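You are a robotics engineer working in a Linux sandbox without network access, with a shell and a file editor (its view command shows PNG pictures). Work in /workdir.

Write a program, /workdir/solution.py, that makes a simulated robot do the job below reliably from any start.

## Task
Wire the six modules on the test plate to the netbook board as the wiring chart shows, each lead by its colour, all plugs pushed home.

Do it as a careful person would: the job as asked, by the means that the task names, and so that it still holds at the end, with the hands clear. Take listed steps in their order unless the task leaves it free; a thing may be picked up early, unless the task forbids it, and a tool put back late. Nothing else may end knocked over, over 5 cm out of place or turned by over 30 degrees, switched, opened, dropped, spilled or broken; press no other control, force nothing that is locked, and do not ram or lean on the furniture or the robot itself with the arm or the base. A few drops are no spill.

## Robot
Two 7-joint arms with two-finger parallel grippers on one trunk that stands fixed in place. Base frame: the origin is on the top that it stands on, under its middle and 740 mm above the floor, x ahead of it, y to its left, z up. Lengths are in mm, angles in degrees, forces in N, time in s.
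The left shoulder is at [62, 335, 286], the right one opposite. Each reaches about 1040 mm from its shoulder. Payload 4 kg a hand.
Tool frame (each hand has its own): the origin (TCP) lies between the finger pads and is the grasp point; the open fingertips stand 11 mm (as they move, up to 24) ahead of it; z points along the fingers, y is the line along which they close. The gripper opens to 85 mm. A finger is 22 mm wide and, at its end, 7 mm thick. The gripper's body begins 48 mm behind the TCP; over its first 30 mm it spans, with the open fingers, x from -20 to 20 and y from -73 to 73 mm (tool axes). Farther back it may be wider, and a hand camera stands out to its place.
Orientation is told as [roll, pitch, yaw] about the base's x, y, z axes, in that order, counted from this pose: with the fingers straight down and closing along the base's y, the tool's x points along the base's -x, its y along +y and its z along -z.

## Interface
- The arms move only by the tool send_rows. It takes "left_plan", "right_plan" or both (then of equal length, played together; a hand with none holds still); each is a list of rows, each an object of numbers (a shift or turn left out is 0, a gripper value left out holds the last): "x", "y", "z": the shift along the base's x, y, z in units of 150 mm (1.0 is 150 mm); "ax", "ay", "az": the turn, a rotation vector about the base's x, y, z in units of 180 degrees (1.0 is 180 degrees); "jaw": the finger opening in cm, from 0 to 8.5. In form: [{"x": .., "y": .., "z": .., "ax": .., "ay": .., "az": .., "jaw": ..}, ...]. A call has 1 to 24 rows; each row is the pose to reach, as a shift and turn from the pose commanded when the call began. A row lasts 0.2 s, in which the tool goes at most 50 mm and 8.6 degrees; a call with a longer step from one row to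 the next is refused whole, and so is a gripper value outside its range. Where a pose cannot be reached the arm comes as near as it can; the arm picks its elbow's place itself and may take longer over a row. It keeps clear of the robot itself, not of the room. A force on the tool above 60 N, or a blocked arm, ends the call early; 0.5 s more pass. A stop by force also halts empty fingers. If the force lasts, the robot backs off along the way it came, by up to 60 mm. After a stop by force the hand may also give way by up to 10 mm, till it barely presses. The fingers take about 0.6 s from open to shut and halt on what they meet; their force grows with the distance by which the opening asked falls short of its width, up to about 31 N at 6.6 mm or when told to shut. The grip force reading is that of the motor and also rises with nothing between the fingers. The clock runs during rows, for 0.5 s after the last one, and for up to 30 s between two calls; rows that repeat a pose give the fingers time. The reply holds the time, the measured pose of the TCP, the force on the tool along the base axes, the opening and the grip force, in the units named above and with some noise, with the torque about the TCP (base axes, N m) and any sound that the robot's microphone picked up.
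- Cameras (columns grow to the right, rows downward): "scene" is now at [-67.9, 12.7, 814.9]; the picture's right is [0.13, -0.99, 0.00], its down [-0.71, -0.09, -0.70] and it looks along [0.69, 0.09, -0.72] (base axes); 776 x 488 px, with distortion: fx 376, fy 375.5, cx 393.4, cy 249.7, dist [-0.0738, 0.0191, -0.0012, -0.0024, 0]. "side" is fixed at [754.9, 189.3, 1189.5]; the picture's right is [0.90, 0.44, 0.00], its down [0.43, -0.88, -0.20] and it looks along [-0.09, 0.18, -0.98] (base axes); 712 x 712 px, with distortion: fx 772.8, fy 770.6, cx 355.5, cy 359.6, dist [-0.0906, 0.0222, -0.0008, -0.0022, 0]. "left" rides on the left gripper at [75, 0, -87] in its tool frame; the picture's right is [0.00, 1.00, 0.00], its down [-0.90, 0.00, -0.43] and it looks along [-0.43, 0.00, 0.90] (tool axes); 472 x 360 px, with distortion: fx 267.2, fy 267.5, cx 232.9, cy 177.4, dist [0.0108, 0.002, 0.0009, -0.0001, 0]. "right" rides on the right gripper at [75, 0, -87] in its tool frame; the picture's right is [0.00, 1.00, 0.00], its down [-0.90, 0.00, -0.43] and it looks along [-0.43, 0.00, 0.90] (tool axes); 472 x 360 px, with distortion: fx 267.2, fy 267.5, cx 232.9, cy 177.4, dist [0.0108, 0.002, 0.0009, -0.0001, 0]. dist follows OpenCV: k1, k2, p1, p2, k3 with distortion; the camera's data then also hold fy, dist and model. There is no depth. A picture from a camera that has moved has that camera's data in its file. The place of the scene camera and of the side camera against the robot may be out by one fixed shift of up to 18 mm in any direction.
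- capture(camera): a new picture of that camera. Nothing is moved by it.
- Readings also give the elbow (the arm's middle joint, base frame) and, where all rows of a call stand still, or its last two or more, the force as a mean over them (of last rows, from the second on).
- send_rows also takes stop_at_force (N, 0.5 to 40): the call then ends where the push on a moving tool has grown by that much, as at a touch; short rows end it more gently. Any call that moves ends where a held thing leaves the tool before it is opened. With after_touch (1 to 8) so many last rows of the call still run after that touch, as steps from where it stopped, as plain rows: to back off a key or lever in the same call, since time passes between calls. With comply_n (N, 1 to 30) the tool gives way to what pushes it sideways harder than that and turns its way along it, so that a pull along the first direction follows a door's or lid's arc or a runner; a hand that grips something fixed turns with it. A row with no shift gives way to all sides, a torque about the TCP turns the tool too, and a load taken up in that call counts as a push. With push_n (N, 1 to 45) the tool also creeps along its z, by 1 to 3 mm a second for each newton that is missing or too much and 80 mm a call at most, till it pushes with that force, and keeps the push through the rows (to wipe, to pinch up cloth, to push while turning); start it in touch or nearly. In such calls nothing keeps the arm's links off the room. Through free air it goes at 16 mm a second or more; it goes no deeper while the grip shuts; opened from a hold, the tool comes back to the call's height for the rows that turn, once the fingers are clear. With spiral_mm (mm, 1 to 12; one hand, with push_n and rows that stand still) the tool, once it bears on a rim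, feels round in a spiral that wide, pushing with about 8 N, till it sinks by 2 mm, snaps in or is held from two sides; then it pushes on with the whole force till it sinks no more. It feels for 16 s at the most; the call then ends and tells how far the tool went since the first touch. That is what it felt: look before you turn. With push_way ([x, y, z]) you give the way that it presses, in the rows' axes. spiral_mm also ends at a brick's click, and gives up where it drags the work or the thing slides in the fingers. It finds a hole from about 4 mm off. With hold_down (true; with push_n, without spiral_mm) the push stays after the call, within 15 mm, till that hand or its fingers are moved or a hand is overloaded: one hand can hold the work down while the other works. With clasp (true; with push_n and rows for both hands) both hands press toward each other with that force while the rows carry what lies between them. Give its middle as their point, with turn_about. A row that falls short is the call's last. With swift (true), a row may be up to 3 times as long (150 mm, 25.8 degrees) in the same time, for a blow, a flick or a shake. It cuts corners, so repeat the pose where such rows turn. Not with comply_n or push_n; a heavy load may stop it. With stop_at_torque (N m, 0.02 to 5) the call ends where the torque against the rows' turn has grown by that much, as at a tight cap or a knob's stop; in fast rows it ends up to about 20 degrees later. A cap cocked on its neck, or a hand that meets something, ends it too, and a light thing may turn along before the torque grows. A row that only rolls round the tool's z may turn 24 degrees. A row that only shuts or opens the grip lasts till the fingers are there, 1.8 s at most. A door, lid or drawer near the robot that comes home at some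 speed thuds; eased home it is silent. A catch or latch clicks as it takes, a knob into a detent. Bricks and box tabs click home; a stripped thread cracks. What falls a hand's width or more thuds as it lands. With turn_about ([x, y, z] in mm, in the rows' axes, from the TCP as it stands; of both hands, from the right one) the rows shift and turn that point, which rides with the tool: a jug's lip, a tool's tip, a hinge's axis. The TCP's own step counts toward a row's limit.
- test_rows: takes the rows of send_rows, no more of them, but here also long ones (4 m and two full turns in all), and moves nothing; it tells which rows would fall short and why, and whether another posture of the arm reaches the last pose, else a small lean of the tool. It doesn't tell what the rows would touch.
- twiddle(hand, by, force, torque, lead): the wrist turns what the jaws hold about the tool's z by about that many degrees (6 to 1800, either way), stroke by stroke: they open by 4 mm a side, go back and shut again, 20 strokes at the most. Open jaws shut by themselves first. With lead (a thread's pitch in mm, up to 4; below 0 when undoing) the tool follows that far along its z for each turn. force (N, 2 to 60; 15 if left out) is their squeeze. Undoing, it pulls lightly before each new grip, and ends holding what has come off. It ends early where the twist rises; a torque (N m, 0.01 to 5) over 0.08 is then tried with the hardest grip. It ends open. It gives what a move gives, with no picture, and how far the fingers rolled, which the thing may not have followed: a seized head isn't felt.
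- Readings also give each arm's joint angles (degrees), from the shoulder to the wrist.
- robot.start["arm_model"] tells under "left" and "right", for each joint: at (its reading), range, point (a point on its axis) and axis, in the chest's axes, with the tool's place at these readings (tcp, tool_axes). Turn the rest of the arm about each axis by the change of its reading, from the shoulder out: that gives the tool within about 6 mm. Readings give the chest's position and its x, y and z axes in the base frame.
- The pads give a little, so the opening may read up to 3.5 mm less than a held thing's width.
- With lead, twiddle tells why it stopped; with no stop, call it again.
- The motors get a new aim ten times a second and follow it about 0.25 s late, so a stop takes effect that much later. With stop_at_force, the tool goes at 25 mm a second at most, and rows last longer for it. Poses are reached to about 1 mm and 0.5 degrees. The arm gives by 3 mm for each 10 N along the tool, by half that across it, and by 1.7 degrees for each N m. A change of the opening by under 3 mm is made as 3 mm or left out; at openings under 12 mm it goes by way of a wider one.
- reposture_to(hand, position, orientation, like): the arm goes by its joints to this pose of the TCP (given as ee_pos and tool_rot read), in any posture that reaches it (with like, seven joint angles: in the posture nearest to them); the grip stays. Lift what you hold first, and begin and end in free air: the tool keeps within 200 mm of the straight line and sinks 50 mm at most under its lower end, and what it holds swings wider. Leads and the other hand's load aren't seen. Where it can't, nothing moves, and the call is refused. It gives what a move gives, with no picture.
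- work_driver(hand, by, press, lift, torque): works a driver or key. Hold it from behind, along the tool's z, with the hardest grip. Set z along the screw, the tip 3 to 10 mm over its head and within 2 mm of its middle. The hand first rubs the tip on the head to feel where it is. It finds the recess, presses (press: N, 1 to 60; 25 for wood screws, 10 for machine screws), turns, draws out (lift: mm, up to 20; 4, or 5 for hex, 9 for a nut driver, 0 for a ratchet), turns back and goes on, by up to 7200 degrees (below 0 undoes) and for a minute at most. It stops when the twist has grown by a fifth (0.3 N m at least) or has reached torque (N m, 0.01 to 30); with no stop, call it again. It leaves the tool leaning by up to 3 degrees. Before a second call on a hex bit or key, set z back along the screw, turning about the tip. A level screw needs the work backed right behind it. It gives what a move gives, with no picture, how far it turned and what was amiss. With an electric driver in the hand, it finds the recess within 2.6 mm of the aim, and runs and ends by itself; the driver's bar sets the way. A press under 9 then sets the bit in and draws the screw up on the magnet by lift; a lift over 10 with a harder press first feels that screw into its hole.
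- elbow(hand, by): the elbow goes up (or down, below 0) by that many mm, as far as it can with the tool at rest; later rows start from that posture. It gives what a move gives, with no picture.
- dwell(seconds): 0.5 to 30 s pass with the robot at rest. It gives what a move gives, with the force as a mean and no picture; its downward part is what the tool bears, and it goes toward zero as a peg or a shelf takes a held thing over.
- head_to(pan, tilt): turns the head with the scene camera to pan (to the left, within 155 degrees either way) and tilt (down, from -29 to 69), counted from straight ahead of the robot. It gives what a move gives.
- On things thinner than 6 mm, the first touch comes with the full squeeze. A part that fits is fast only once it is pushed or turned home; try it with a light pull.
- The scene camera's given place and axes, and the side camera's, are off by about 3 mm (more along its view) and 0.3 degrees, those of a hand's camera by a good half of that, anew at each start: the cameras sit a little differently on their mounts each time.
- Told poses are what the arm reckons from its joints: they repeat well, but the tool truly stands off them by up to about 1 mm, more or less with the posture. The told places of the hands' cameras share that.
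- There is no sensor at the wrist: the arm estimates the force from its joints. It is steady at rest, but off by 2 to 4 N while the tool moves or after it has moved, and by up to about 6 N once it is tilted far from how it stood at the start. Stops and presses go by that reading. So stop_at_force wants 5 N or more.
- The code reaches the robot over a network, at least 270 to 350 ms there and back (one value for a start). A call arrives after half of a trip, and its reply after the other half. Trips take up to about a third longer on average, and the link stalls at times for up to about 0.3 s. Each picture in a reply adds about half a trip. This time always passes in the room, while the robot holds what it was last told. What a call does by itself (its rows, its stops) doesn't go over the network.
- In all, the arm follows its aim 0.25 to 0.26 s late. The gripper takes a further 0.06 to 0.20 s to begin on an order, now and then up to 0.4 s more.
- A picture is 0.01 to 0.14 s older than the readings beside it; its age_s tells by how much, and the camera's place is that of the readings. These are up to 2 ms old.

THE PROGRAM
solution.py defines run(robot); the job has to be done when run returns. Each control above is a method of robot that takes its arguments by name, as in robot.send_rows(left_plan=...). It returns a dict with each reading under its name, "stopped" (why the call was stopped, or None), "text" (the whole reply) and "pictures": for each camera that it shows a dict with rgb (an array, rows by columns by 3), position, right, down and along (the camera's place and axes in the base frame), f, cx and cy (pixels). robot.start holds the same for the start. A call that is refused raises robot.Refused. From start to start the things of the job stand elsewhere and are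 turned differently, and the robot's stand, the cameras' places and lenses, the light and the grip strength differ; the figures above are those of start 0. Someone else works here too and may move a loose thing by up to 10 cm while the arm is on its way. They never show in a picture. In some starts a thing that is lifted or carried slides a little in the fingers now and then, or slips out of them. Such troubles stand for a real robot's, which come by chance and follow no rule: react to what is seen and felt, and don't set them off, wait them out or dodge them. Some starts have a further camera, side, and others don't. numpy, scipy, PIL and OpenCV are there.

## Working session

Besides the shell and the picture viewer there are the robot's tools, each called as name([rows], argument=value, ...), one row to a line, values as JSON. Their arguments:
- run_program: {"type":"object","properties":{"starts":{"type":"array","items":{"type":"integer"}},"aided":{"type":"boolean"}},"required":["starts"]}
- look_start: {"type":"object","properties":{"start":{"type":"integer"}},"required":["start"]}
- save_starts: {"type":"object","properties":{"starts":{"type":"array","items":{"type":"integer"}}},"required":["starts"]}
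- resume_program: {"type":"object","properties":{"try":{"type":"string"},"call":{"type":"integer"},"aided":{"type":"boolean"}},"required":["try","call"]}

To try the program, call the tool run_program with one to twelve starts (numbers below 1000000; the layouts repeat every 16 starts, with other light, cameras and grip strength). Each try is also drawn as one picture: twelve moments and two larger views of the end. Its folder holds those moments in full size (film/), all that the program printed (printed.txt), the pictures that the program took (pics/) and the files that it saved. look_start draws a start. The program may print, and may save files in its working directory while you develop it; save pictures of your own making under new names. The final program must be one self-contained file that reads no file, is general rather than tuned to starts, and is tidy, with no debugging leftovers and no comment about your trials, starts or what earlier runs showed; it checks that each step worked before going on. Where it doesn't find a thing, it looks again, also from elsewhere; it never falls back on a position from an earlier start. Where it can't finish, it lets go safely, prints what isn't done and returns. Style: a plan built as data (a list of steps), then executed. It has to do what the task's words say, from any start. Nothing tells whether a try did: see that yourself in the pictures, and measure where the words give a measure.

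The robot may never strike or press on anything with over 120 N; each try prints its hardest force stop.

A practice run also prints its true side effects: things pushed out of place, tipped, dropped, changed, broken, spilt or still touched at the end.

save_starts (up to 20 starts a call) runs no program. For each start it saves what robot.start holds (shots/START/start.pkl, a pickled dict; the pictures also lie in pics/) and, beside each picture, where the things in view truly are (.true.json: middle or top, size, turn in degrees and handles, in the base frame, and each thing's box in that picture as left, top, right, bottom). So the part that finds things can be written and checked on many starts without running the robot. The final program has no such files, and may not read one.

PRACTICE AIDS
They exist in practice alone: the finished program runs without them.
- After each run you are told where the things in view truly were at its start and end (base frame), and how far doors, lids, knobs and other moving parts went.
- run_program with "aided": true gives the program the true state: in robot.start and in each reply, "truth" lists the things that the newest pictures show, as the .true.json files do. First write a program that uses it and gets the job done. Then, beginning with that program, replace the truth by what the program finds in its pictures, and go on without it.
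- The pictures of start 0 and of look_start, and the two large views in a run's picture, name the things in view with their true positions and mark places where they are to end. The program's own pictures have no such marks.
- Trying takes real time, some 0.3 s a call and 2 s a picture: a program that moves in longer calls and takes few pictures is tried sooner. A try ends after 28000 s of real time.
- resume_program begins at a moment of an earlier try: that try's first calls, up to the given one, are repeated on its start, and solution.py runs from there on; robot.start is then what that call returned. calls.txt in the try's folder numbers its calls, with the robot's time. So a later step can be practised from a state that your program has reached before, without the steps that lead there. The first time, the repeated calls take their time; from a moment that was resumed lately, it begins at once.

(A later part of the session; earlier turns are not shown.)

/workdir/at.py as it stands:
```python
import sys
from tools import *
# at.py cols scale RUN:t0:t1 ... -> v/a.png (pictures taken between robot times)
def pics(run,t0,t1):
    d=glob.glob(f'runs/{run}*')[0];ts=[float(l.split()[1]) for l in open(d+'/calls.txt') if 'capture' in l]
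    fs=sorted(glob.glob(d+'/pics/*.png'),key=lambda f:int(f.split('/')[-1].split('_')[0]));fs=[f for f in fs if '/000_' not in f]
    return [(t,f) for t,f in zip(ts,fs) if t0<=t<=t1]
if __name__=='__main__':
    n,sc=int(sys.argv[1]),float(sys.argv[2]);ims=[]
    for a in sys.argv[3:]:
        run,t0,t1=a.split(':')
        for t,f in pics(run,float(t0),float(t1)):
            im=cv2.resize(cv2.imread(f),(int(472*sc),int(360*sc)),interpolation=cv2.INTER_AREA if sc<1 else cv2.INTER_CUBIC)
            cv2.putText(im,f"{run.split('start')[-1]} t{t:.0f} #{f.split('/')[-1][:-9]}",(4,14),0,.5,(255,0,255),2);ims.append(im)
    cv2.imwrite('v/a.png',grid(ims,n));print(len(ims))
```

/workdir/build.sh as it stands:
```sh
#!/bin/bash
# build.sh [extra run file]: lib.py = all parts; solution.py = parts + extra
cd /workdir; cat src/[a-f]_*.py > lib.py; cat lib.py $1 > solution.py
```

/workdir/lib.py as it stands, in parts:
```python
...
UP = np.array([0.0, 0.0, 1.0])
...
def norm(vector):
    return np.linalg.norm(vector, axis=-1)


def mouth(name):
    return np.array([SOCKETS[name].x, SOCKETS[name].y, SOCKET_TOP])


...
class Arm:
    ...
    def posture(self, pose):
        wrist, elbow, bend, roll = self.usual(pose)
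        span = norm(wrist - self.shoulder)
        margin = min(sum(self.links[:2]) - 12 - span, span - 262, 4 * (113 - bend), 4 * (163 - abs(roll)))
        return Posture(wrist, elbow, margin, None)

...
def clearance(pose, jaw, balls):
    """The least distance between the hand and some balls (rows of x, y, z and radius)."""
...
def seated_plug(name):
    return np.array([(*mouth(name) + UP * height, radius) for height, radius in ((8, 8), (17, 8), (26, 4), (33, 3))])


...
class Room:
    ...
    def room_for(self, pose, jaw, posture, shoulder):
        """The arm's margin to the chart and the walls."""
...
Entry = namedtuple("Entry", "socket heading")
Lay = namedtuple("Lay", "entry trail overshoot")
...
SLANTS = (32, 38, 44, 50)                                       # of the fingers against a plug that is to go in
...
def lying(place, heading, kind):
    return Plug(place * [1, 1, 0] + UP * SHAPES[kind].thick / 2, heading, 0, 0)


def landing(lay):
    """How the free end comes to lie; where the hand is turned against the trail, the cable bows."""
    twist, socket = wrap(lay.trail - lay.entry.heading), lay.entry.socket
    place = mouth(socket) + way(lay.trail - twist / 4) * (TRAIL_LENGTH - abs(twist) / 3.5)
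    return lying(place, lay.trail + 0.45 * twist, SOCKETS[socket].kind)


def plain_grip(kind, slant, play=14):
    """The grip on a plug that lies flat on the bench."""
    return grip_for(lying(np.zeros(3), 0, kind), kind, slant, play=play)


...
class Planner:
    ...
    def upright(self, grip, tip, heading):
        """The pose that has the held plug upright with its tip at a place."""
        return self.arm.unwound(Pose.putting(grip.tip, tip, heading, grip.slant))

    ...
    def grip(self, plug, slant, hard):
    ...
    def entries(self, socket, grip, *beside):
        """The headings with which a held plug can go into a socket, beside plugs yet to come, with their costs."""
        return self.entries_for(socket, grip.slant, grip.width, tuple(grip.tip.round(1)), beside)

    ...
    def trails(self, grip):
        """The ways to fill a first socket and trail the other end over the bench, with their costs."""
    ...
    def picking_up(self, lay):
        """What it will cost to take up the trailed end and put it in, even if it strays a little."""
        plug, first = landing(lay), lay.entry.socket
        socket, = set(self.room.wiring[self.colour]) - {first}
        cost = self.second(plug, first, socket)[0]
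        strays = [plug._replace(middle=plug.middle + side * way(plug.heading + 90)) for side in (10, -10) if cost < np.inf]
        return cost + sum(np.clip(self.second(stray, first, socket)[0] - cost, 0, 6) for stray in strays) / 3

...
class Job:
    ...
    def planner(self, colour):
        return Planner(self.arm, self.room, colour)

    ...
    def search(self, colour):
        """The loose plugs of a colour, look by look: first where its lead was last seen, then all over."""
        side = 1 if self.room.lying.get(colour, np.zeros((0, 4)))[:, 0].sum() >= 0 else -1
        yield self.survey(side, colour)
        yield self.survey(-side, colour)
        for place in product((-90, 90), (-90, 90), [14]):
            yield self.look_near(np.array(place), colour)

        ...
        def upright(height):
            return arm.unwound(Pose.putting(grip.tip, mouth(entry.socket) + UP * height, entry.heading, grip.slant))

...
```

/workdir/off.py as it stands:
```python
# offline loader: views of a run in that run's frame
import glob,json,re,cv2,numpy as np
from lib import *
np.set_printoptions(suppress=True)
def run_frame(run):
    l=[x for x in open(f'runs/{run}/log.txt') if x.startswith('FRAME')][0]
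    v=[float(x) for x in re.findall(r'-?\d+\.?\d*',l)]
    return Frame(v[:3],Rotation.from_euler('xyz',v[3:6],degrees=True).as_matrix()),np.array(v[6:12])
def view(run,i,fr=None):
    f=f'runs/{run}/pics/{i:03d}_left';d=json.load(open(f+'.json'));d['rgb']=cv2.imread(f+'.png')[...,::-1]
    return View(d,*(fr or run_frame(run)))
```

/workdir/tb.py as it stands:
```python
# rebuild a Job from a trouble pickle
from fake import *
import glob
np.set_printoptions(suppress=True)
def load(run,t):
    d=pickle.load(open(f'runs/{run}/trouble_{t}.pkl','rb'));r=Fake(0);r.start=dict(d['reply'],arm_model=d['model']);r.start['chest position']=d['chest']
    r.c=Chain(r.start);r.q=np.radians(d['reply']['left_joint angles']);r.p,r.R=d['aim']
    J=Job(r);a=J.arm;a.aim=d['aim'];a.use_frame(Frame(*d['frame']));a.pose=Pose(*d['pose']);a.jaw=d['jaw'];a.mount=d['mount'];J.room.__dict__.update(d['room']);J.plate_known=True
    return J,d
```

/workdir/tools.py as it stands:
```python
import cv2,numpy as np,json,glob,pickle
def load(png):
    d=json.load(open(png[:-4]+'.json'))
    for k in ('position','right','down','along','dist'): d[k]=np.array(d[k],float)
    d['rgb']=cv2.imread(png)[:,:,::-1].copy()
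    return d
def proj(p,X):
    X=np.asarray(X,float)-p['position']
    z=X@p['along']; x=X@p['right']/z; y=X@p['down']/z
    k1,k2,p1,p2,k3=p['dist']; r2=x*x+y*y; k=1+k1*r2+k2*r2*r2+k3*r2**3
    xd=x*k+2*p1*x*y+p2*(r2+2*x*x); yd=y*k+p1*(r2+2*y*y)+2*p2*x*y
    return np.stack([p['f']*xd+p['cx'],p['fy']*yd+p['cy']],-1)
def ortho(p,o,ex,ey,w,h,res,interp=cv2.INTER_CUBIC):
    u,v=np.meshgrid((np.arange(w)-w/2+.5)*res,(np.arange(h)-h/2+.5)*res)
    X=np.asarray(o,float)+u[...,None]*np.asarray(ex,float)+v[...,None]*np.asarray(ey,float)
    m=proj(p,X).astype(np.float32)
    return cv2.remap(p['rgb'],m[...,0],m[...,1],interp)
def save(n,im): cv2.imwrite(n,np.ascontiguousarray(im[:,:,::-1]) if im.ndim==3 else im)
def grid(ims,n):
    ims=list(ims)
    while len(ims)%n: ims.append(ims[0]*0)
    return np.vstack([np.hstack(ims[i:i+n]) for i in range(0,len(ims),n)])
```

```bash
cd /workdir; cat runs/033_start221/log.txt | cut -c1-200
```

```text
Pose(place=array([-258.49179318,  -81.4900561 ,   76.6121241 ]), heading=np.float64(101.09932090626899), lean=np.float64(-40.12156048031722)) [  43.   42.   41.  139. -132.   50.  144.] 87.6
PATH [(array([-288.,   32.,  289.]), 104, -19), (array([ 169., -104.,  267.]), 296, 41), (array([196., -93., 218.]), 270, 50)]
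  fs [-262.  -69.  100.] 101 -38 (array([  44.,   35.,   42.,  139., -125.,   42.,  139.]), 22)
  fs [-265.  -56.  124.] 102 -35 (array([  44.,   27.,   40.,  138., -116.,   33.,  131.]), 18)
  fs [-268.  -44.  147.] 102 -33 (array([  43.,   20.,   37.,  136., -101.,   24.,  117.]), 12)
  fs [-272.  -31.  171.] 102 -31 (array([ 43.,  14.,  35., 134., -76.,  20.,  92.]), 9)
  fs [-275.  -19.  195.] 102 -28 (array([ 51.,   9.,  42., 132., -50.,  22.,  66.]), 7)
  fs [-278.   -6.  218.] 103 -26 (array([ 60.,   4.,  50., 129., -29.,  27.,  45.]), 5)
  fs [-281.    7.  242.] 103 -24 (array([ 66.,  -1.,  52., 126., -13.,  33.,  29.]), 0)
  fs [-285.   19.  266.] 103 -21 (array([ 68.,  -5.,  51., 122.,  -3.,  40.,  18.]), -5)
  fs [-285.   19.  266.] 103 -21 None
  fs [-288.   32.  289.] 104 -19 (array([-75., -15., -71., 116., -30.,  56.,  48.]), 23)
  fs [-273.   27.  288.] 110 -17 (array([-84., -16., -80., 113., -28.,  57.,  41.]), 24)
  fs [-258.   23.  288.] 116 -15 (array([-93., -18., -86., 110., -29.,  60.,  36.]), 28)
  fs [-244.   19.  287.] 122 -13 (array([-101.,  -22.,  -90.,  107.,  -30.,   63.,   33.]), 32)
  fs [-229.   14.  286.] 128 -11 (array([-107.,  -26.,  -93.,  103.,  -32.,   67.,   29.]), 36)
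  fs [-214.   10.  286.] 135 -9 (array([-113.,  -29.,  -94.,   99.,  -34.,   71.,   25.]), 40)
  fs [-199.    6.  285.] 141 -8 (array([-118.,  -32.,  -96.,   96.,  -35.,   75.,   21.]), 44)
  fs [-185.    1.  284.] 147 -6 (array([-123.,  -35.,  -97.,   91.,  -37.,   79.,   16.]), 47)
  fs [-185.    1.  284.] 147 -6 None
  fs [-170.   -3.  283.] 153 -4 (array([-141.,  -24., -131.,   88.,  -18.,   73.,   -6.]), 24)
  fs [-155.   -8.  283.] 160 -2 (array([-145.,  -28., -130.,   83.,  -21.,   77.,   -9.]), 27)
  fs [-140.  -12.  282.] 166 0 (array([-148.,  -31., -130.,   79.,  -24.,   81.,  -13.]), 29)
  fs [-126.  -16.  281.] 172 2 (array([-151.,  -34., -130.,   75.,  -26.,   85.,  -17.]), 31)
  fs [-111.  -21.  281.] 178 4 (array([-155.,  -37., -130.,   70.,  -29.,   89.,  -22.]), 33)
  fs [-96. -25. 280.] 184 6 (array([-158.,  -39., -130.,   66.,  -32.,   92.,  -26.]), 35)
  fs [-81. -29. 279.] 191 8 (array([-162.,  -42., -130.,   62.,  -35.,   95.,  -31.]), 37)
  fs [-67. -34. 278.] 197 10 (array([-165.,  -44., -130.,   58.,  -38.,   98.,  -37.]), 38)
  fs [-52. -38. 278.] 203 12 (array([-168.,  -46., -130.,   54.,  -41.,  100.,  -42.]), 39)
  fs [-37. -43. 277.] 209 14 (array([-171.,  -48., -131.,   51.,  -44.,  102.,  -48.]), 40)
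  fs [-22. -47. 276.] 216 16 (array([-174.,  -49., -131.,   48.,  -47.,  103.,  -54.]), 40)
  fs [ -8. -51. 276.] 222 18 (array([-175.,  -50., -131.,   46.,  -51.,  104.,  -59.]), 41)
  fs [  7. -56. 275.] 228 20 (array([-175.,  -52., -130.,   45.,  -55.,  104.,  -65.]), 42)
  fs [ 22. -60. 274.] 234 22 (array([-175.,  -53., -129.,   44.,  -59.,  103.,  -69.]), 44)
  fs [ 37. -64. 273.] 240 24 (array([-175.,  -53., -127.,   45.,  -63.,  102.,  -74.]), 46)
  fs [ 37. -64. 273.] 240 24 None
  fs [ 51. -69. 273.] 247 26 (array([-175.,  -50., -137.,   47.,  -57.,   96.,  -79.]), 36)
  fs [ 66. -73. 272.] 253 27 (array([-175.,  -51., -133.,   48.,  -62.,   95.,  -83.]), 39)
  fs [ 81. -78. 271.] 259 29 (array([-175.,  -52., -129.,   49.,  -67.,   93.,  -87.]), 42)
  fs [ 96. -82. 271.] 265 31 (array([-175.,  -53., -126.,   51.,  -72.,   91.,  -90.]), 45)
  fs [ 96. -82. 271.] 265 31 None
  fs [110. -86. 270.] 272 33 (array([-175.,  -50., -135.,   55.,  -66.,   83.,  -94.]), 37)
  fs [125. -91. 269.] 278 35 (array([-175.,  -51., -131.,   56.,  -71.,   80.,  -97.]), 40)
  fs [140. -95. 268.] 284 37 (array([-175.,  -52., -127.,   58.,  -75.,   77., -101.]), 43)
  fs [155. -99. 268.] 290 39 (array([-175.,  -52., -125.,   60.,  -79.,   73., -104.]), 45)
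  fs [ 169. -104.  267.] 296 41 (array([-175.,  -53., -123.,   62.,  -81.,   68., -108.]), 46)
  fs [ 175. -102.  257.] 291 43 (array([-175.,  -54., -125.,   61.,  -85.,   71., -100.]), 46)
  fs [180. -99. 248.] 286 45 (array([-175.,  -57., -125.,   60.,  -89.,   76.,  -94.]), 47)
  fs [180. -99. 248.] 286 45 None
  fs [186. -97. 238.] 281 46 (array([-175.,  -55., -135.,   60.,  -84.,   75.,  -86.]), 37)
  fs [191. -95. 228.] 275 48 (array([-175.,  -59., -131.,   57.,  -90.,   83.,  -82.]), 43)
  fs [191. -95. 228.] 275 48 None
  fs [196. -93. 218.] 270 50 (array([-175.,  -63., -127.,   52.,  -96.,   90.,  -79.]), 47)
t=92.8 [-284.2   18.8  265.7] h103 l-21 e[ 0.4 -0.4  0.1] f[-2. -1. -1.] g16.8 q567[-6 41 21] sw-3 
   q [ 55.  -3.  39. 122.  -6.  41.  21.]
  REP like [-77.  -5. -83. 119. -21.  43.  37.] got [-72.  -4. -80. 120. -17.  42.  34.] sw 6 99.6
  REP like [-82. -14. -80. 119. -34.  49.  52.] got [-81. -12. -80. 119. -31.  48.  49.] sw 18 101.5
TIDY 92.8 101.5 [ 55.  -3.  39. 122.  -6.  41.  21.] [-81. -12. -80. 119. -31.  48.  49.] [-0.6  0.5  0. ]
t=104.2 [-184.3    1.   283.9] h147 l-6 e[ 0.3 -0.2 -0.3] f[-1.  1.  1.] g16.8 q567[-37  79  17] sw47 
   q [-123.  -36.  -97.   92.  -37.   79.   17.]
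  REP like [-128.  -28. -111.   92.  -27.   73.    7.] got [-127.  -28. -111.   92.  -27.   73.    8.] sw 34 105.9
  REP like [-138.  -21. -131.   92.  -16.   69.   -3.] got [-134.  -23. -125.   92.  -19.   70.   -0.] sw 24 107.6
TIDY 104.2 107.6 [-123.  -36.  -97.   92.  -37.   79.   17.] [-134.  -23. -125.   92.  -19.   70.   -0.] [-0.1  0.   0.3]
t=111.7 [ 29.3 -62.7 273.4] h238 l23 e[0. 0. 0.] f[-3. -1. -2.] g17.3 q567[-92 118 -69] sw80  left hand out of reach, approached as far as the arm can: row 15 (row 15: joint 1, 6 at its end (1 is at t
   q [-175.  -64.  -91.   44.  -92.  118.  -69.]
Traceback (most recent call last):
  File "solution.py", line 1669, in run
    try: main(robot);res='END '+(str(len(JOB[0].room.seated)) if JOB[0] else '')+' '+' | '.join(TROUBLES)
         ~~~~^^^^^^^
  File "solution.py", line 1694, in main
    t,ch=d['move'];J.carry(-110*way(-78.9),Pose(*t))
                   ~~~~~~~^^^^^^^^^^^^^^^^^^^^^^^^^^
  File "solution.py", line 1411, in carry
    self.move(target, [[lifted, over], [lifted, middle, over]], speed=150, rules=(over_cables, off_bench))
    ~~~~~~~~~^^^^^^^^^^^^^^^^^^^^^^^^^^^^^^^^^^^^^^^^^^^^^^^^^^^^^^^^^^^^^^^^^^^^^^^^^^^^^^^^^^^^^^^^^^^^^
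  File "solution.py", line 1665, in move
    MOVE[:]=[tuple(target),[[tuple(p) for p in c] for c in choices]];_move(self,target,choices,*a,**k)
                                                                     ~~~~~^^^^^^^^^^^^^^^^^^^^^^^^^^^^
  File "solution.py", line 1149, in move
    return arm.steer(path, speed, jaw)
           ~~~~~~~~~^^^^^^^^^^^^^^^^^^
  File "solution.py", line 1692, in st
    _st(self,poses,speed,jaw)
    ~~~^^^^^^^^^^^^^^^^^^^^^^
  File "solution.py", line 634, in steer
    self.go(*leg, speed=speed, jaw=jaw)
    ~~~~~~~^^^^^^^^^^^^^^^^^^^^^^^^^^^^
  File "solution.py", line 1685, in g
    try: _g(self,*p,**k)
         ~~^^^^^^^^^^^^^
  File "solution.py", line 1600, in go
    try: _go(self,*a,**k)
         ~~~^^^^^^^^^^^^^
  File "solution.py", line 681, in go
    self.halt(self.reply["stopped"] or "the arm fell short")
    ~~~~~~~~~^^^^^^^^^^^^^^^^^^^^^^^^^^^^^^^^^^^^^^^^^^^^^^^
  File "solution.py", line 685, in halt
    raise Trouble(why)
<run_path>.Trouble: the arm fell short
```

```bash
cd /workdir; for d in runs/030* runs/032*; do s=${d##*start}; echo "$s $((s%16)) $(grep -A1 'measure the sockets' $d/log.txt | tail -1) $(tail -1 $d/printed.txt | cut -c1-150)"; done; cat ds.py | head -20; python3 - <<'EOF'
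import pickle,glob,numpy as np
Q=np.array([pickle.load(open(f,'rb'))['left_joint angles'] for f in glob.glob('/workdir/shots/*/start.pkl')]);print(Q.min(0),Q.max(0))
EOF
```

```text
100 4 [ 88.5 239.5  -2.5] END 12 529:the free end had to be laid out anew | 550:the plug is not where it was seen
103 7 [ 39.  247.5   9. ] END 12 541:the free end had to be laid out anew | 564:the plug is not where it was seen
104 8 [-79.  238.5  10.5] END 10 1030:stopped in row 6 (left hand): the held t | 1073:the plug is not where it was seen | 1124:the plug is not where it was seen | 1191:no plug 
105 9 [ 74.5 239.5   2. ] END 12 
106 10 [-71.5  195.    -0.75] END 12 86:the arm fell short | 473:the lead had to be laid elsewhere first | 509:the plug is not where it was seen | 537:the plug is not where it was 
107 11 [ 66.   197.5   -4.25] END 12 
108 12 [105.5 244.5  14. ] END 12 
109 13 [ 17.  247.5  13.5] END 12 446:the plug is not where it was seen | 806:no clear way | 814:no clear way
110 14 [-103.5  205.5   -2. ] END 12 
96 0 [ 74.5  256.5    3.75] END 12 483:the free end had to be laid out anew
98 2 [ 10.5 262.   -7.5] END 12 
99 3 [-86.   255.    -8.25] END 12 
212 4 [ 91.  237.   -2.5] END 12 
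213 5 [-22.5 207.   -5.5] END 12 
214 6 [-71.5 231.    8. ] END 12 745:the hand has no room
215 7 [ 36.   243.5    9.75] END 12 
216 8 [-79.5 236.   11. ] END 12 
217 9 [ 71.5  237.5    2.25] END 12 
218 10 [-68. 197.  -1.] END 12 583:the lead had to be laid elsewhere first
219 11 [ 63.5 201.5  -4. ] END 12 
220 12 [102.5  244.    14.25] END 12 523:the free end had to be laid out anew | 601:the free end had to be laid out anew | 681:the free end had to be laid out anew | 770:the free e
221 13 [ 19.   247.    13.25] END 10 112:the arm fell short | 190:stopped in row 4 (left hand): the held t | 245:no plug of the lead is seen where it can | 300:no plug of the lead 
222 14 [-102.5   208.     -2.25] END 12 386:no clear way
223 15 [-33.  243.    4.5] END 10 738:the arm fell short | 777:the arm fell short | 814:the arm fell short | 853:the arm fell short | 916:no plug of the lead is seen where it ca
# dataset of (run, picture ids, colour, fitted plug) from logs
from off import *
import pickle,sys,os
out=[]
for d in sorted(glob.glob('runs/'+sys.argv[1]+'_*')):
    run=d[5:];fr=run_frame(run)
    ids=sorted(int(f.split('/')[-1].split('_')[0]) for f in glob.glob(d+'/pics/*_left.json'))[1:]
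    cam={}
    for i in ids:
        j=json.load(open(f'{d}/pics/{i:03d}_left.json'));cam[i]=fr[0].inside(j['position'],np.array([j['right'],j['down'],j['along']]).T)
    k=0
    for l in open(d+'/log.txt'):
        if not l.startswith('   fit'): continue
        col=l.split()[1];v=[float(x) for x in re.findall(r'-?\d+\.?\d*',l)];p=Plug(np.array(v[:3]),*v[3:6])
        def loc(i): return (p.middle-cam[i][0])@cam[i][1]
        def close(i): q=loc(i);return 185<norm(q)<222 and norm(q[:2])<55
        prs=[n for n in range(k,len(ids)-1) if close(ids[n]) and close(ids[n+1])]
        if not prs: print('none',run,l);continue
        run_=[prs[0]]
        for n in prs[1:]:
[ -34.8    1.5    8.2   74.8  -15.2   69.6 -159. ] [  23.    29.1   57.6   99.3   -0.3   84.8 -131.1]
```

```bash
cd /workdir; cat ed.py; grep -n "" runs/032_start220/log.txt | sed -n 28,110p | cut -c1-200 | grep -v "at hover\|at picked\|push"
```

```text
def sub(f,a,b):
    s=open('src/'+f).read();assert s.count(a)==1,(f,s.count(a),a);open('src/'+f,'w').write(s.replace(a,b))
def cut(f,a,b,new):
    s=open('src/'+f).read();i=s.index(a);j=s.index(b,i) if b else len(s);open('src/'+f,'w').write(s[:i]+new+s[j:])
31:== wire the white lead 340.6
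32:   fit white [ 277.5 -127.3    7.2] [-86.4  -4.4  -6.3] 0.074
33:   grip skew 10 slant 32
35:    Lay(entry=Entry(socket='D', heading=270), trail=310, overshoot=30)
40:   lay anew
41:t=479.6 [ 32.1  18.7 103.7] h270 l32 e[ 0.1 -0.1  0. ] f[-1.  0. -0.] g17.1 q567[-74  65 -59] sw30  heard: pop
42:    Lay(entry=Entry(socket='D', heading=270), trail=310, overshoot=30)
45:Trying to wire the white lead: the free end had to be laid out anew
46:TROUBLE 523.4 second_end < wire < carry_out [ 32.  57. 117.] 270 33 gap 26.7
47:   lay anew
48:t=558.7 [ 32.5  18.5 103.9] h270 l32 e[ 0.5 -0.2  0.2] f[-2. -0. -2.] g17.1 q567[-62  52 -65] sw14  heard: pop
49:    Lay(entry=Entry(socket='D', heading=270), trail=295, overshoot=30)
52:Trying to wire the white lead: the free end had to be laid out anew
53:TROUBLE 601.4 second_end < wire < carry_out [ 32.  57. 117.] 270 33 gap 26.7
54:   lay anew
55:t=636.3 [ 31.6  18.  103.7] h270 l32 e[-0.4 -0.7  0. ] f[-1.  1. -2.] g16.7 q567[-62  52 -65] sw13  heard: pop
56:    Lay(entry=Entry(socket='D', heading=270), trail=245, overshoot=30)
59:Trying to wire the white lead: the free end had to be laid out anew
60:TROUBLE 681.2 second_end < wire < carry_out [ 32.  57. 117.] 270 33 gap 26.7
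61:   lay anew
62:t=726.3 [ 31.8  18.7 103.4] h270 l32 e[-0.2 -0.1 -0.3] f[-1. -0. -2.] g17.1 q567[-66  56 -63] sw19  heard: pop
63:    Lay(entry=Entry(socket='D', heading=270), trail=295, overshoot=30)
66:Trying to wire the white lead: the free end had to be laid out anew
67:TROUBLE 769.9 second_end < wire < carry_out [ 32.  58. 117.] 270 33 gap 26.7
68:   lay anew
69:t=799.9 [ 32.5  18.7 103.7] h270 l32 e[ 0.5 -0.1  0. ] f[-1.  0. -2.] g17.1 q567[-62  52 -65] sw13  heard: pop
70:    Lay(entry=Entry(socket='D', heading=270), trail=245, overshoot=30)
73:Trying to wire the white lead: the free end had to be laid out anew
74:TROUBLE 838.3 second_end < wire < carry_out [ 32.  57. 117.] 270 33 gap 26.7
75:   fit white [ -33.3 -151.7    8.3] [-156.6   -2.7   -2.8] 0.051
76:Trying to wire the white lead: the hand has no room
77:TROUBLE 866.9 chosen < second_end < wire < carry_out [ -11. -124.   83.] 40 -25 gap 85.2
78:   lay anew
79:t=920.9 [ 31.9  18.4 104.4] h270 l32 e[-0.1 -0.3  0.7] f[-1. -1. -1.] g16.7 q567[-66  56 -63] sw19  heard: pop
80:    None
81:   aside Pose(place=array([ 243.31773379, -140.        ,   25.2465914 ]), heading=180, lean=-58)
82:Trying to wire the white lead: the free end had to be laid out anew
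83:TROUBLE 944.9 second_end < wire < carry_out [ 243. -140.   75.] 180 -58 gap 30.7
84:   fit white [ 257.9 -142.2   10.2] [ 9.8 20.7  1.4] 0.064
85:   grip skew -10 slant 32
87:    None
88:   aside Pose(place=array([ 245.44160799, -140.        ,   22.93507125]), heading=180, lean=-58)
89:Trying to wire the white lead: the lead had to be laid elsewhere first
90:TROUBLE 1010.1 first_end < wire < carry_out [ 245. -140.   73.] 180 -58 gap 30.7
91:== wire the green lead 1018.6
92:   fit green [-332.7  154.3    6.1] [99.1 -5.3 -6. ] 0.127
93:   grip skew 0 slant 44
95:    Lay(entry=Entry(socket='SPEAKER', heading=240), trail=210, overshoot=30)
98:   fit green [-252.2 -105.8    7.2] [-167.9    4.3    1.8] 0.112
99:   laid r 185.0 skew 0 slant 44 Entry(socket='E', heading=60)
103:== wire the red lead 1177.1
104:   fit red [ 330.1 -129.2    6.7] [-88.9   6.    6.5] 0.077
105:   grip skew 20 slant 32
107:    Lay(entry=Entry(socket='CHARGER', heading=30), trail=35, overshoot=30)
110:   fit red [263.3  37.3   5.4] [32.   2.5 -1.3] 0.062
```

```bash
cd /workdir; python3 at.py 3 1.0 032_start220:440:470 032_start220:524:545 032_start220:602:625 032_start220:682:700
```

```text
7
```

View /workdir/v/a.png

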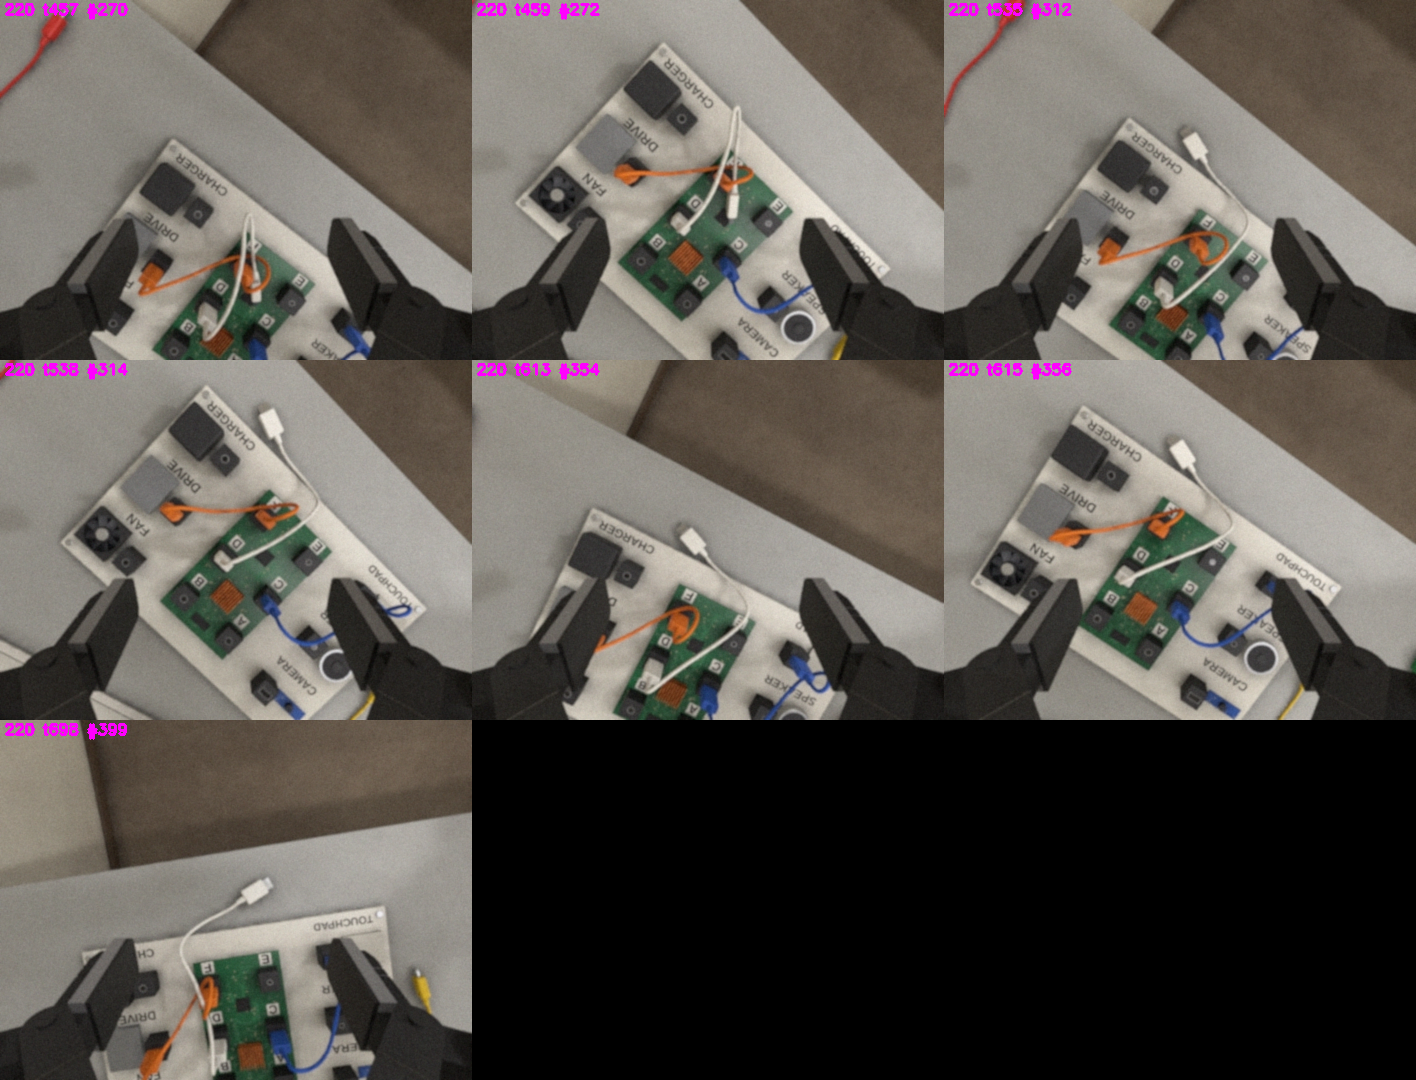

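```bash
cd /workdir; cat > ly3.py <<'EOF'
import sys,glob,re
for pat in sys.argv[1:]:
  for d in sorted(glob.glob(f'runs/{pat}_*'),key=lambda d:int(d.split('start')[-1])%16):
    s=int(d.split('start')[-1]);out=[]
    for l in open(d+'/log.txt'):
        if l.startswith('== wire'): out.append('|'+l.split()[3][0].upper())
        m=re.search(r"Lay\(entry=Entry\(socket='(\w+)', heading=(\d+)\), trail=(\d+), overshoot=(\d+)",l)
        if m: out.append(f"{m[1][:3]}{m[2]}>{m[3]}"+('' if m[4]=='30' else 'o'))
        m=re.search(r"laid r ([\d.]+) skew (-?\d+) slant (\d+)",l)
        if m: out.append(f"r{float(m[1]):.0f}")
        if 'lay anew' in l: out.append('ANEW')
        if l.startswith('   aside'): out.append('ASIDE')
        if l.startswith('TROUBLE'): out.append('!')
    print(s,s%16,' '.join(out)[:330])
EOF
python3 ly3.py 030 032
```

```text
96 0 DRI270>235 r184 C90>70 r195 CAM90>115 ANEW CAM90>115 ! r97 SPE240>230 r196 CHA30>35 r197 FAN300>320 r194
98 2 DRI270>235 r183 C270>235 r180 CAM90>120 r189 SPE240>225 r192 CHA30>45 r196 FAN300>320 r197
99 3 DRI270>235 r185 C90>65 r182 D270>235 r187 SPE240>230 r197 CHA30>45 r196 FAN300>320 r195
100 4 DRI270>235 r179 C90>70 r195 CAM90>110 ANEW CAM90>110 ! ! r97 E210>210 r203 CHA30>35 r197 FAN300>320 r195
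103 7 DRI270>235 r183 C270>235 r183 D270>235 ANEW D270>235 ! ! r185 SPE225>210 r192 CHA30>35 r196 FAN300>320 r195
104 8 DRI270>235 r184 C270>235 r183 D270>235 r181 SPE225>210 r192 CHA30>30 r196 FAN300>320 r197 ANEW CAM270>230 ! ! ! ! ! ! ! ! ! ! ! ! ! ! ! ! ! !
105 9 DRI270>305 r185 C90>70 r187 CAM90>125 r182 SPE225>210 r192 CHA45>50 r197 FAN300>320 r194
106 10 ! DRI270>235 r188 C270>235 r184 ASIDE ! ! ! ! ! ! ! ! ! ! ! ! ASIDE ! SPE240>215 r195 CHA30>30 r197 FAN300>320 r196 CAM270>230 ! r176
107 11 DRI270>235 r188 C270>235 r184 D270>235 r187 SPE240>225 r194 CHA30>45 r195 FAN300>320 r197
108 12 DRI270>235 r182 C90>65 r192 CAM90>120 r187 SPE225>220 r198 CHA30>35 r193 FAN300>320 r195
109 13 DRI270>305 r187 C270>235 r181 D270>235 ! r188 SPE225>220 r195 CHA30>30 ! ! r194 FAN300>320 r197
110 14 DRI270>235 r183 C270>235 r174 D270>235 r188 SPE210>210 r197 CHA30>35 r195 FAN300>320 r194
212 4 |O DRI270>310 r185 |B C90>70 r192 |W D270>230 r184 |G E210>215 r196 |R CHA30>35 r194 |Y FAN300>0 r161
213 5 |O DRI270>310 r186 |B C270>230 r178 |W D270>230 r188 |G E210>215 r198 |R CHA30>35 r196 |Y FAN300>0 r163
214 6 |O DRI270>310 r185 |B C90>70 r192 |W D270>230 r186 |G SPE225>210 r192 |R ! CHA30>30 r195 |Y FAN300>0 r163
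215 7 |O DRI270>310 r184 |B C270>230 r179 |W D270>230 r186 |G SPE195>220 r193 |R CHA30>35 r198 |Y FAN300>0 r157
216 8 |O DRI270>310 r185 |B C90>65 r195 |W D270>230 r184 |G SPE195>215 r194 |R CHA30>30 r194 |Y FAN315>5 r171
217 9 |O DRI270>310 r182 |B C90>65 r184 |W D270>230 r185 |G SPE195>215 r196 |R CHA30>35 r198 |Y FAN300>0 r161
218 10 |O DRI270>310 r183 |B C270>230 r179 |W D270>310 r177 |G ASIDE ! E210>215 r200 |R CHA30>35 r198 |Y FAN300>0 r164
219 11 |O DRI270>305 r185 |B C90>50 r179 |W D270>230 r185 |G E210>215 r196 |R CHA30>35 r196 |Y FAN300>0 r162
220 12 |O DRI270>305 r187 |B C90>65 r190 |W D270>310 ANEW D270>310 ! ANEW D270>295 ! ANEW D270>245 ! ANEW D270>295 ! ANEW D270>245 ! ! ANEW ASIDE ! ASIDE ! |G SPE240>210 r185 |R CHA30>35 r197 |Y FAN300>0 r162 |O |B |G |R |Y |W D270>310 r156
221 13 |O DRI270>310 ! ! ! ! ! ! ! ! |B C90>70 r189 ! ANEW C90>55 ! ANEW C270>310 ! ANEW C270>235 ! ANEW C90>120o ! ANEW C90>95 ! ANEW C90>55 ! ANEW C90>85 ! |W D270>230 r184 |G SPE165>120 r169 |R ! CHA15>15 r196 |Y FAN300>325 r193 |O ! ! ! ! ! ! ! ! |B ! ! TOU0>325 r126 |W |G |R |Y |O ! ! ! ! ! ! ! ! |B |W |G |R |Y
222 14 |O DRI270>310 r188 |B C90>50 r174 |W D270>305 ! D270>305 r195 |G SPE210>215 r198 |R CHA30>35 r194 |Y FAN300>0 r161
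223 15 |O DRI270>310 r181 |B C270>230 r167 |W D270>230 r184 |G E210>215 r199 |R ! ! ! ! ! ! ! ! |Y FAN15>35 r195 |O |B |W |G |R ! ! ! ! ! ! ! ! |Y |O |B |W |G |R ! ! ! ! ! ! ! ! |Y
```

```bash
cd /workdir; ./build.sh /dev/null; cat > w5.py <<'EOF'
from tb import *
import sys
J,d=load(sys.argv[1],int(sys.argv[2]));col=sys.argv[3];J.room.failures=[]
J.room.seated-=set(J.room.wiring[col]);J.room.trail=np.zeros((0,3))
print(J.room.seated,{c:(len(b),b[:,:2].min(0).round(),b[:,:2].max(0).round()) for c,b in J.room.lying.items() if len(b)})
P=J.planner(col);g=plain_grip(P.kind,int(sys.argv[4]))
for c,l in P.trails(g):
    if c<np.inf: print(l.entry,l.trail,l.overshoot,round(c,1),round(P.picking_up(l),1),landing(l).middle.round())
EOF
OMP_NUM_THREADS=1 python3 w5.py 032_start220 523 white 32; sed -n '/wire the blue/,/wire the white/p' runs/032_start221/log.txt | head -50 | cut -c1-210
```

```text
{'DRIVE', 'TOUCHPAD', 'C', 'F'} {'red': (86, array([ 329., -132.]), array([339., 131.])), 'yellow': (128, array([-248.,  -24.]), array([-199.,  244.])), 'green': (140, array([-335., -108.]), array([-296.,  163.]))}
Entry(socket='CAMERA', heading=90) 100 30 7.0 inf [-125.  263.    4.]
Entry(socket='CAMERA', heading=90) 105 30 4.7 inf [-137.  260.    4.]
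Entry(socket='CAMERA', heading=90) 110 30 3.0 inf [-149.  256.    4.]
Entry(socket='CAMERA', heading=90) 115 30 3.1 inf [-161.  251.    4.]
Entry(socket='CAMERA', heading=90) 120 30 3.2 inf [-172.  245.    4.]
Entry(socket='CAMERA', heading=90) 125 30 3.3 inf [-182.  239.    4.]
Entry(socket='CAMERA', heading=90) 130 30 4.8 inf [-192.  232.    4.]
Entry(socket='D', heading=270) 230 30 0.5 inf [ -60. -160.    4.]
Entry(socket='D', heading=270) 235 30 0.9 inf [ -50. -167.    4.]
Entry(socket='D', heading=270) 240 30 3.0 18.5 [ -40. -173.    4.]
Entry(socket='D', heading=270) 245 30 4.9 11.8 [ -29. -179.    4.]
Entry(socket='D', heading=270) 295 30 7.5 6.5 [  93. -179.    4.]
Entry(socket='D', heading=270) 300 30 5.5 6.9 [ 104. -173.    4.]
Entry(socket='D', heading=270) 305 30 3.5 6.0 [ 114. -167.    4.]
Entry(socket='D', heading=270) 310 30 3.1 6.3 [ 124. -160.    4.]
== wire the blue lead 527.2
   fit blue [256.8 238.4   5.3] [76.8  4.6 -3.9] 0.05
   grip skew -10 slant 32
   at picked 558.1 gap 17.3
    Lay(entry=Entry(socket='C', heading=90), trail=70, overshoot=30)
   at hover 581.9 gap 17.3
   push -3.3/3 -1.3/2 -0.0/4 1.4/8 2.4/10 2.9/11 4.9/12 7.7/13 [ 1.  0. 13.] [-31.8   0.1] True True
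   fit blue [ 10.5 183.7   5.5] [54.5  0.7 -1. ] 0.028
   laid r 189.0 skew 0 slant 38 Entry(socket='TOUCHPAD', heading=270)
   at picked 628.5 gap 16.8
   at hover 649.3 gap 16.8
   push -3.5/0 -0.9/2 0.1/4 0.2/9 0.2/12 0.3/17 [ 0.  2. 17.] [-99.2 -73. ] False False
   push 0.3/7 0.4/9 0.3/12 0.8/18 [-1.  2. 18.] [-100.5  -72.9] False False
   push 1.0/5 1.0/10 0.9/14 [-0. -1. 14.] [-98.1 -74.8] False False
   push 1.0/8 1.0/14 1.0/16 [-2.  1. 16.] [-101.   -70.2] False False
   push 2.2/14 3.0/16 3.6/20 4.7/22 5.6/28 6.7/28 9.8/26 10.3/31 10.4/35 10.4/38 [-1.  1. 38.] [-97.5 -84.5] True False
Trying to wire the blue lead: the plug is not in the fingers
TROUBLE 718.7 check_hold < close_on < insert < second_end < wire < carry_out [-101.  -51.   64.] 270 38 gap 0.0
   lay anew
t=760.6 [-31.8 -18.8 104.1] h90 l32 e[ 0.2 -0.   0.4] f[-4. -1. -0.] g16.8 q567[ 2 96 44] sw19  heard: pop
    Lay(entry=Entry(socket='C', heading=90), trail=55, overshoot=30)
   at hover 778.8 gap 16.8
   push -3.4/-0 -0.7/-0 1.0/1 1.0/5 1.0/8 1.1/12 1.1/16 [-0. -1. 16.] [-32.1   0.2] False False
   push 3.6/3 4.6/7 4.9/9 5.5/12 8.8/14 [ 1. -2. 14.] [-31.4  -1.7] True True
Trying to wire the blue lead: the free end had to be laid out anew
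TROUBLE 805.9 second_end < wire < carry_out [-32. -58. 119.] 90 32 gap 26.9
t=808.8 [-32.5 -70.1 159.6] h90 l32 e[0. 0. 0.] f[-2. -3.  1.] g26.9 q567[  3 117  44] sw14  left hand out of reach, approached as far as the arm can: row 4 (row 4: joint 6 at its end (1 is at the shoulder); sh
t=810.0 [-33.5 -68.8 169. ] h90 l32 e[0. 0. 0.] f[-1. -3. -0.] g26.9 q567[  3 118  44] sw14  left hand out of reach, approached as far as the arm can: row 2 (row 2: joint 6 at its end (1 is at the shoulder); sh
   lay anew
t=846.6 [-31.7 -18.6 103.9] h90 l32 e[0.3 0.1 0.2] f[-1. -2. -1.] g16.8 q567[ 1 96 45] sw19  heard: pop
    Lay(entry=Entry(socket='C', heading=270), trail=310, overshoot=30)
   at hover 870.8 gap 17.3
   push -2.9/1 -0.1/0 2.0/2 3.2/4 4.3/6 4.9/10 5.7/11 8.2/12 10.3/12 [-0.  2. 12.] [-31.4   0.4] True True
Trying to wire the blue lead: the free end had to be laid out anew
TROUBLE 890.1 second_end < wire < carry_out [-31.  57. 118.] 270 33 gap 26.9
   lay anew
t=929.1 [-31.6  18.8 103.7] h270 l32 e[ 0.4  0.  -0. ] f[ 1.  2. -1.] g17.3 q567[-71  52 -56] sw18  heard: pop
    Lay(entry=Entry(socket='C', heading=270), trail=235, overshoot=30)
   at hover 943.8 gap 17.3
   push -3.1/-1 -1.3/1 1.3/-2 3.1/2 3.8/7 5.1/8 5.7/10 9.5/8 9.6/12 12.3/13 [-1.  1. 13.] [-31.5   1.7] True True
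Trying to wire the blue lead: the free end had to be laid out anew
TROUBLE 964.2 second_end < wire < carry_out [-32.  59. 115.] 270 33 gap 26.9
   lay anew
t=1012.0 [-31.9  18.6 104.1] h270 l32 e[ 0.1 -0.2  0.4] f[-2. -2. -2.] g17.3 q567[-71  53 -56] sw19  heard: pop
    Lay(entry=Entry(socket='C', heading=90), trail=120, overshoot=0)
   at hover 1036.3 gap 16.8
   push -3.1/-1 -0.5/-0 1.7/-1 2.9/1 4.2/4 5.3/5 5.9/9 8.1/8 10.7/8 [-2. -0.  8.] [-31.5   0.1] True True
Trying to wire the blue lead: the free end had to be laid out anew
TROUBLE 1055.7 second_end < wire < carry_out [-32. -56. 118.] 90 32 gap 26.9
t=1058.6 [-33.  -69.9 162. ] h90 l32 e[0. 0. 0.] f[-3. -3. -2.] g26.9 q567[  0 118  44] sw18  left hand out of reach, approached as far as the arm can: row 4 (row 4: joint 6 at its end (1 is at the shoulder); s
```

```bash
cd /workdir; python3 - <<'EOF'
import glob,re,numpy as np
for d in sorted(glob.glob('runs/030_*')):
    out=[];last=None
    for l in open(d+'/log.txt'):
        m=re.match(r"\s+NOTE (\w+) \[(.*)\] tilt ([\d.]+)",l)
        if not m: continue
        e=np.array(m[2].split(),float)
        if m[1]=='picked': last=e
        elif last is not None: out.append(f"{np.linalg.norm(e-last):.1f}/{float(m[3]):.0f}");last=None
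    print(d[-3:],' '.join(out))
EOF
grep -h "held thing" runs/03[02]*/log.txt | grep "^t=" | cut -c1-120; grep -c push runs/03[02]*/log.txt | tr '\n' ' ' | sed 's/runs.//g; s/.log.txt//g'
```

```text
100 1.5/1 0.4/2 0.3/1 1.1/1 0.4/1 0.6/2 0.5/3 0.8/1 1.0/3 0.6/4
103 1.0/1 0.8/1 0.8/2 1.0/0 0.8/1 1.2/0 0.6/1 0.6/0 0.4/1 1.2/1
104 2.1/0 2.0/1 3.8/1 2.6/1 3.1/0 2.6/1 1.4/1 2.8/0 3.7/0 2.6/0
105 3.0/1 2.5/1 1.6/2 1.0/1 0.9/1 1.2/3 0.7/0 0.2/0 3.2/1 0.9/1
106 0.8/1 0.7/1 0.3/1 0.9/1 0.8/3 1.4/1 1.4/0 1.4/1 0.5/1 0.3/4
107 2.0/1 1.8/1 1.6/1 1.9/2 2.3/2 2.0/1 0.8/0 0.8/1 1.1/1 1.1/0
108 0.9/1 0.7/0 1.2/1 1.3/0 0.8/1 0.7/4 1.6/3 0.8/0 1.1/1 0.2/0
109 1.7/1 1.1/1 1.5/2 0.8/1 1.7/1 1.1/1 0.7/1 0.5/0 1.0/1 1.2/0
110 1.0/1 1.5/1 0.9/1 1.5/0 1.2/1 1.4/1 1.2/1 1.0/1 0.9/0 1.3/1
t96 1.1/0 1.8/0 1.4/1 1.4/1 1.3/1 1.5/2 0.9/1 0.5/1 1.5/3 2.2/1
t98 1.3/3 2.0/3 2.5/1 2.3/0 2.0/3 1.2/0 0.7/1 1.5/1 0.5/4 1.0/4
t99 1.0/1 1.6/1 2.2/0 1.0/0 2.2/1 1.9/1 1.2/1 1.0/1 0.9/1 1.5/1
t=1030.3 [ 16.8  26.2 223.6] h268 l3 e[0. 0. 0.] f[-2.  1. -3.] g17.2 q567[ -34   80 -101] sw33 stopped in row 6 (left h
t=189.7 [ -48.2 -161.8   76.1] h221 l-46 e[0. 0. 0.] f[-5. -1.  0.] g0.0 q567[   2   85 -106] sw40 stopped in row 4 (lef
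t=778.8 [214.  -76.8  26.9] h13 l26 e[0. 0. 0.] f[-4.  0.  3.] g29.6 q567[ -4  56 125] sw23 stopped in row 2 (left hand)
030_start100:14 030_start103:14 030_start104:13 030_start105:12 030_start106:15 030_start107:12 030_start108:13 030_start109:12 030_start110:12 030_start96:13 030_start98:12 030_start99:12 032_start212:13 032_start213:14 032_start214:12 032_start215:13 032_start216:20 032_start217:12 032_start218:13 032_start219:12 032_start220:20 032_start221:29 032_start222:13 032_start223:10 
```

```bash
cd /workdir; python3 at.py 4 0.8 032_start221:600:625 032_start221:719:760 032_start221:806:835 032_start221:891:915
```

```text
9
```

View /workdir/v/a.png

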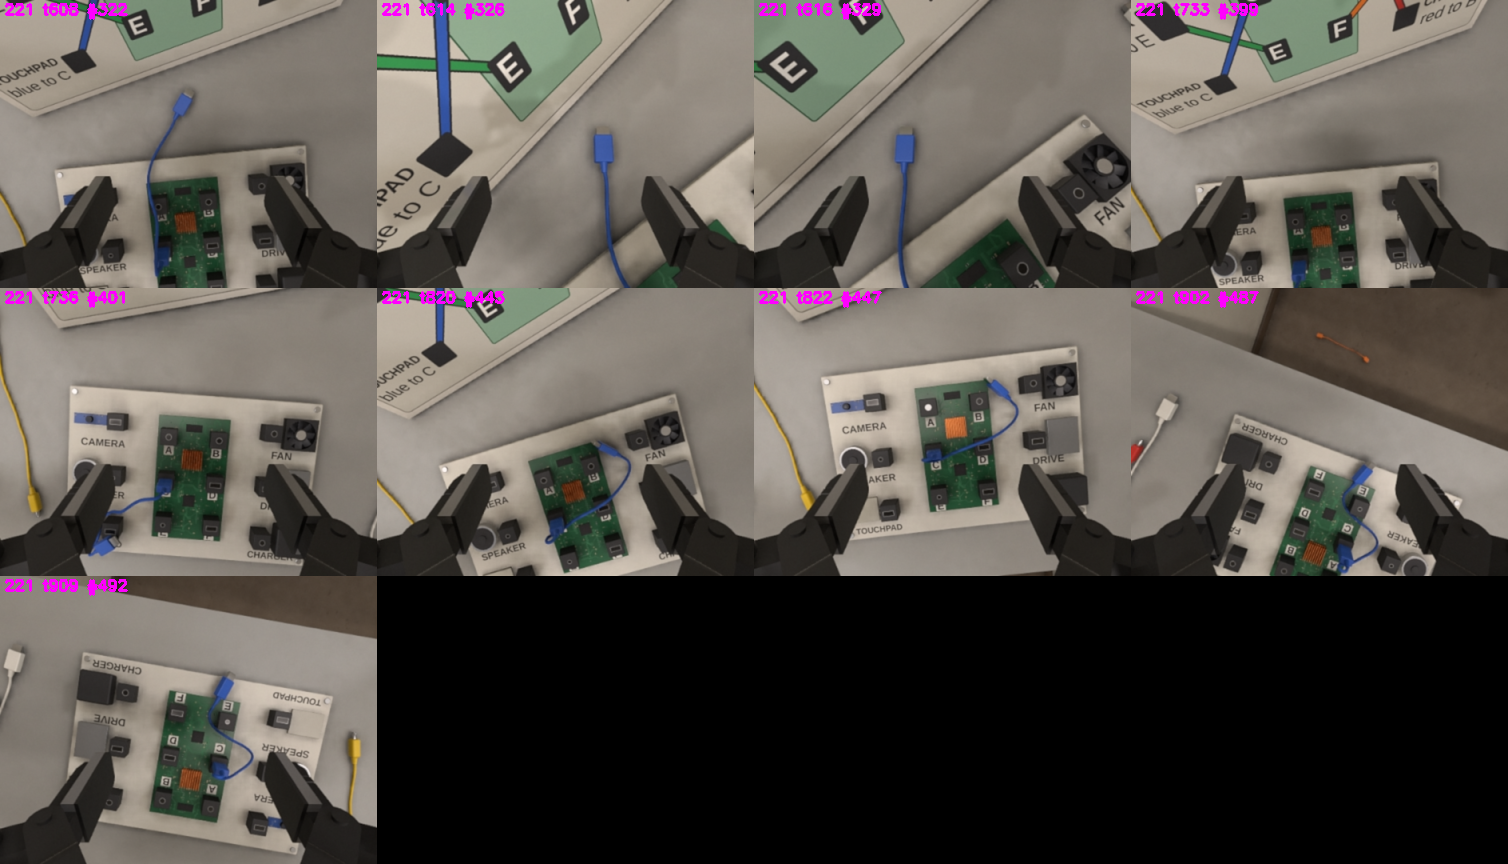

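```bash
cd /workdir; cat > w6.py <<'EOF'
from tb import *
J,d=load('032_start220',523);col='white';J.room.failures=[]
J.room.seated-=set(J.room.wiring[col]);J.room.trail=np.zeros((0,3))
P=J.planner(col);plug=landing(Lay(Entry('D',270),230,30));hard=np.vstack([P.hard,seated_plug('D')])
print(J.room.chart)
for s in SLANTS:
    c,g=P.grip(plug,s,hard);print(s,c,g and (g.pose.heading,g.jaw),[(round(c,1),e.heading) for c,e in P.entries('CAMERA',plain_grip('flat',s),'D')])
    g=plain_grip('flat',s)
    for h in (90,270):
      for z in (-9,50):
        p=P.upright(g,mouth('CAMERA')+UP*z,h);po=J.arm.posture(p);print('   ',h,z,round(po.margin),round(J.room.room_for(p,27,po,J.arm.shoulder)),round(clearance(p,27,hard)))
EOF
OMP_NUM_THREADS=1 python3 w6.py
```

```text
[102.5  244.    14.25]
32 inf None [(np.float64(2.9), 90), (np.float64(0.8), 270)]
    90 -9 140 126 6
    90 50 129 154 50
    270 -9 97 15 6
    270 50 108 45 50
38 3.277070194251256 (32.0, 31.0) []
    90 -9 118 127 1
    90 50 104 155 50
    270 -9 88 4 6
    270 50 96 33 50
44 1.293719134350372 (32.0, 31.0) []
    90 -9 97 128 -11
    90 50 78 156 46
    270 -9 83 -7 6
    270 50 87 23 50
50 0.0 (32.0, 31.0) []
    90 -9 71 129 -15
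    90 50 53 157 32
    270 -9 82 -39 5
    270 50 82 12 50
```

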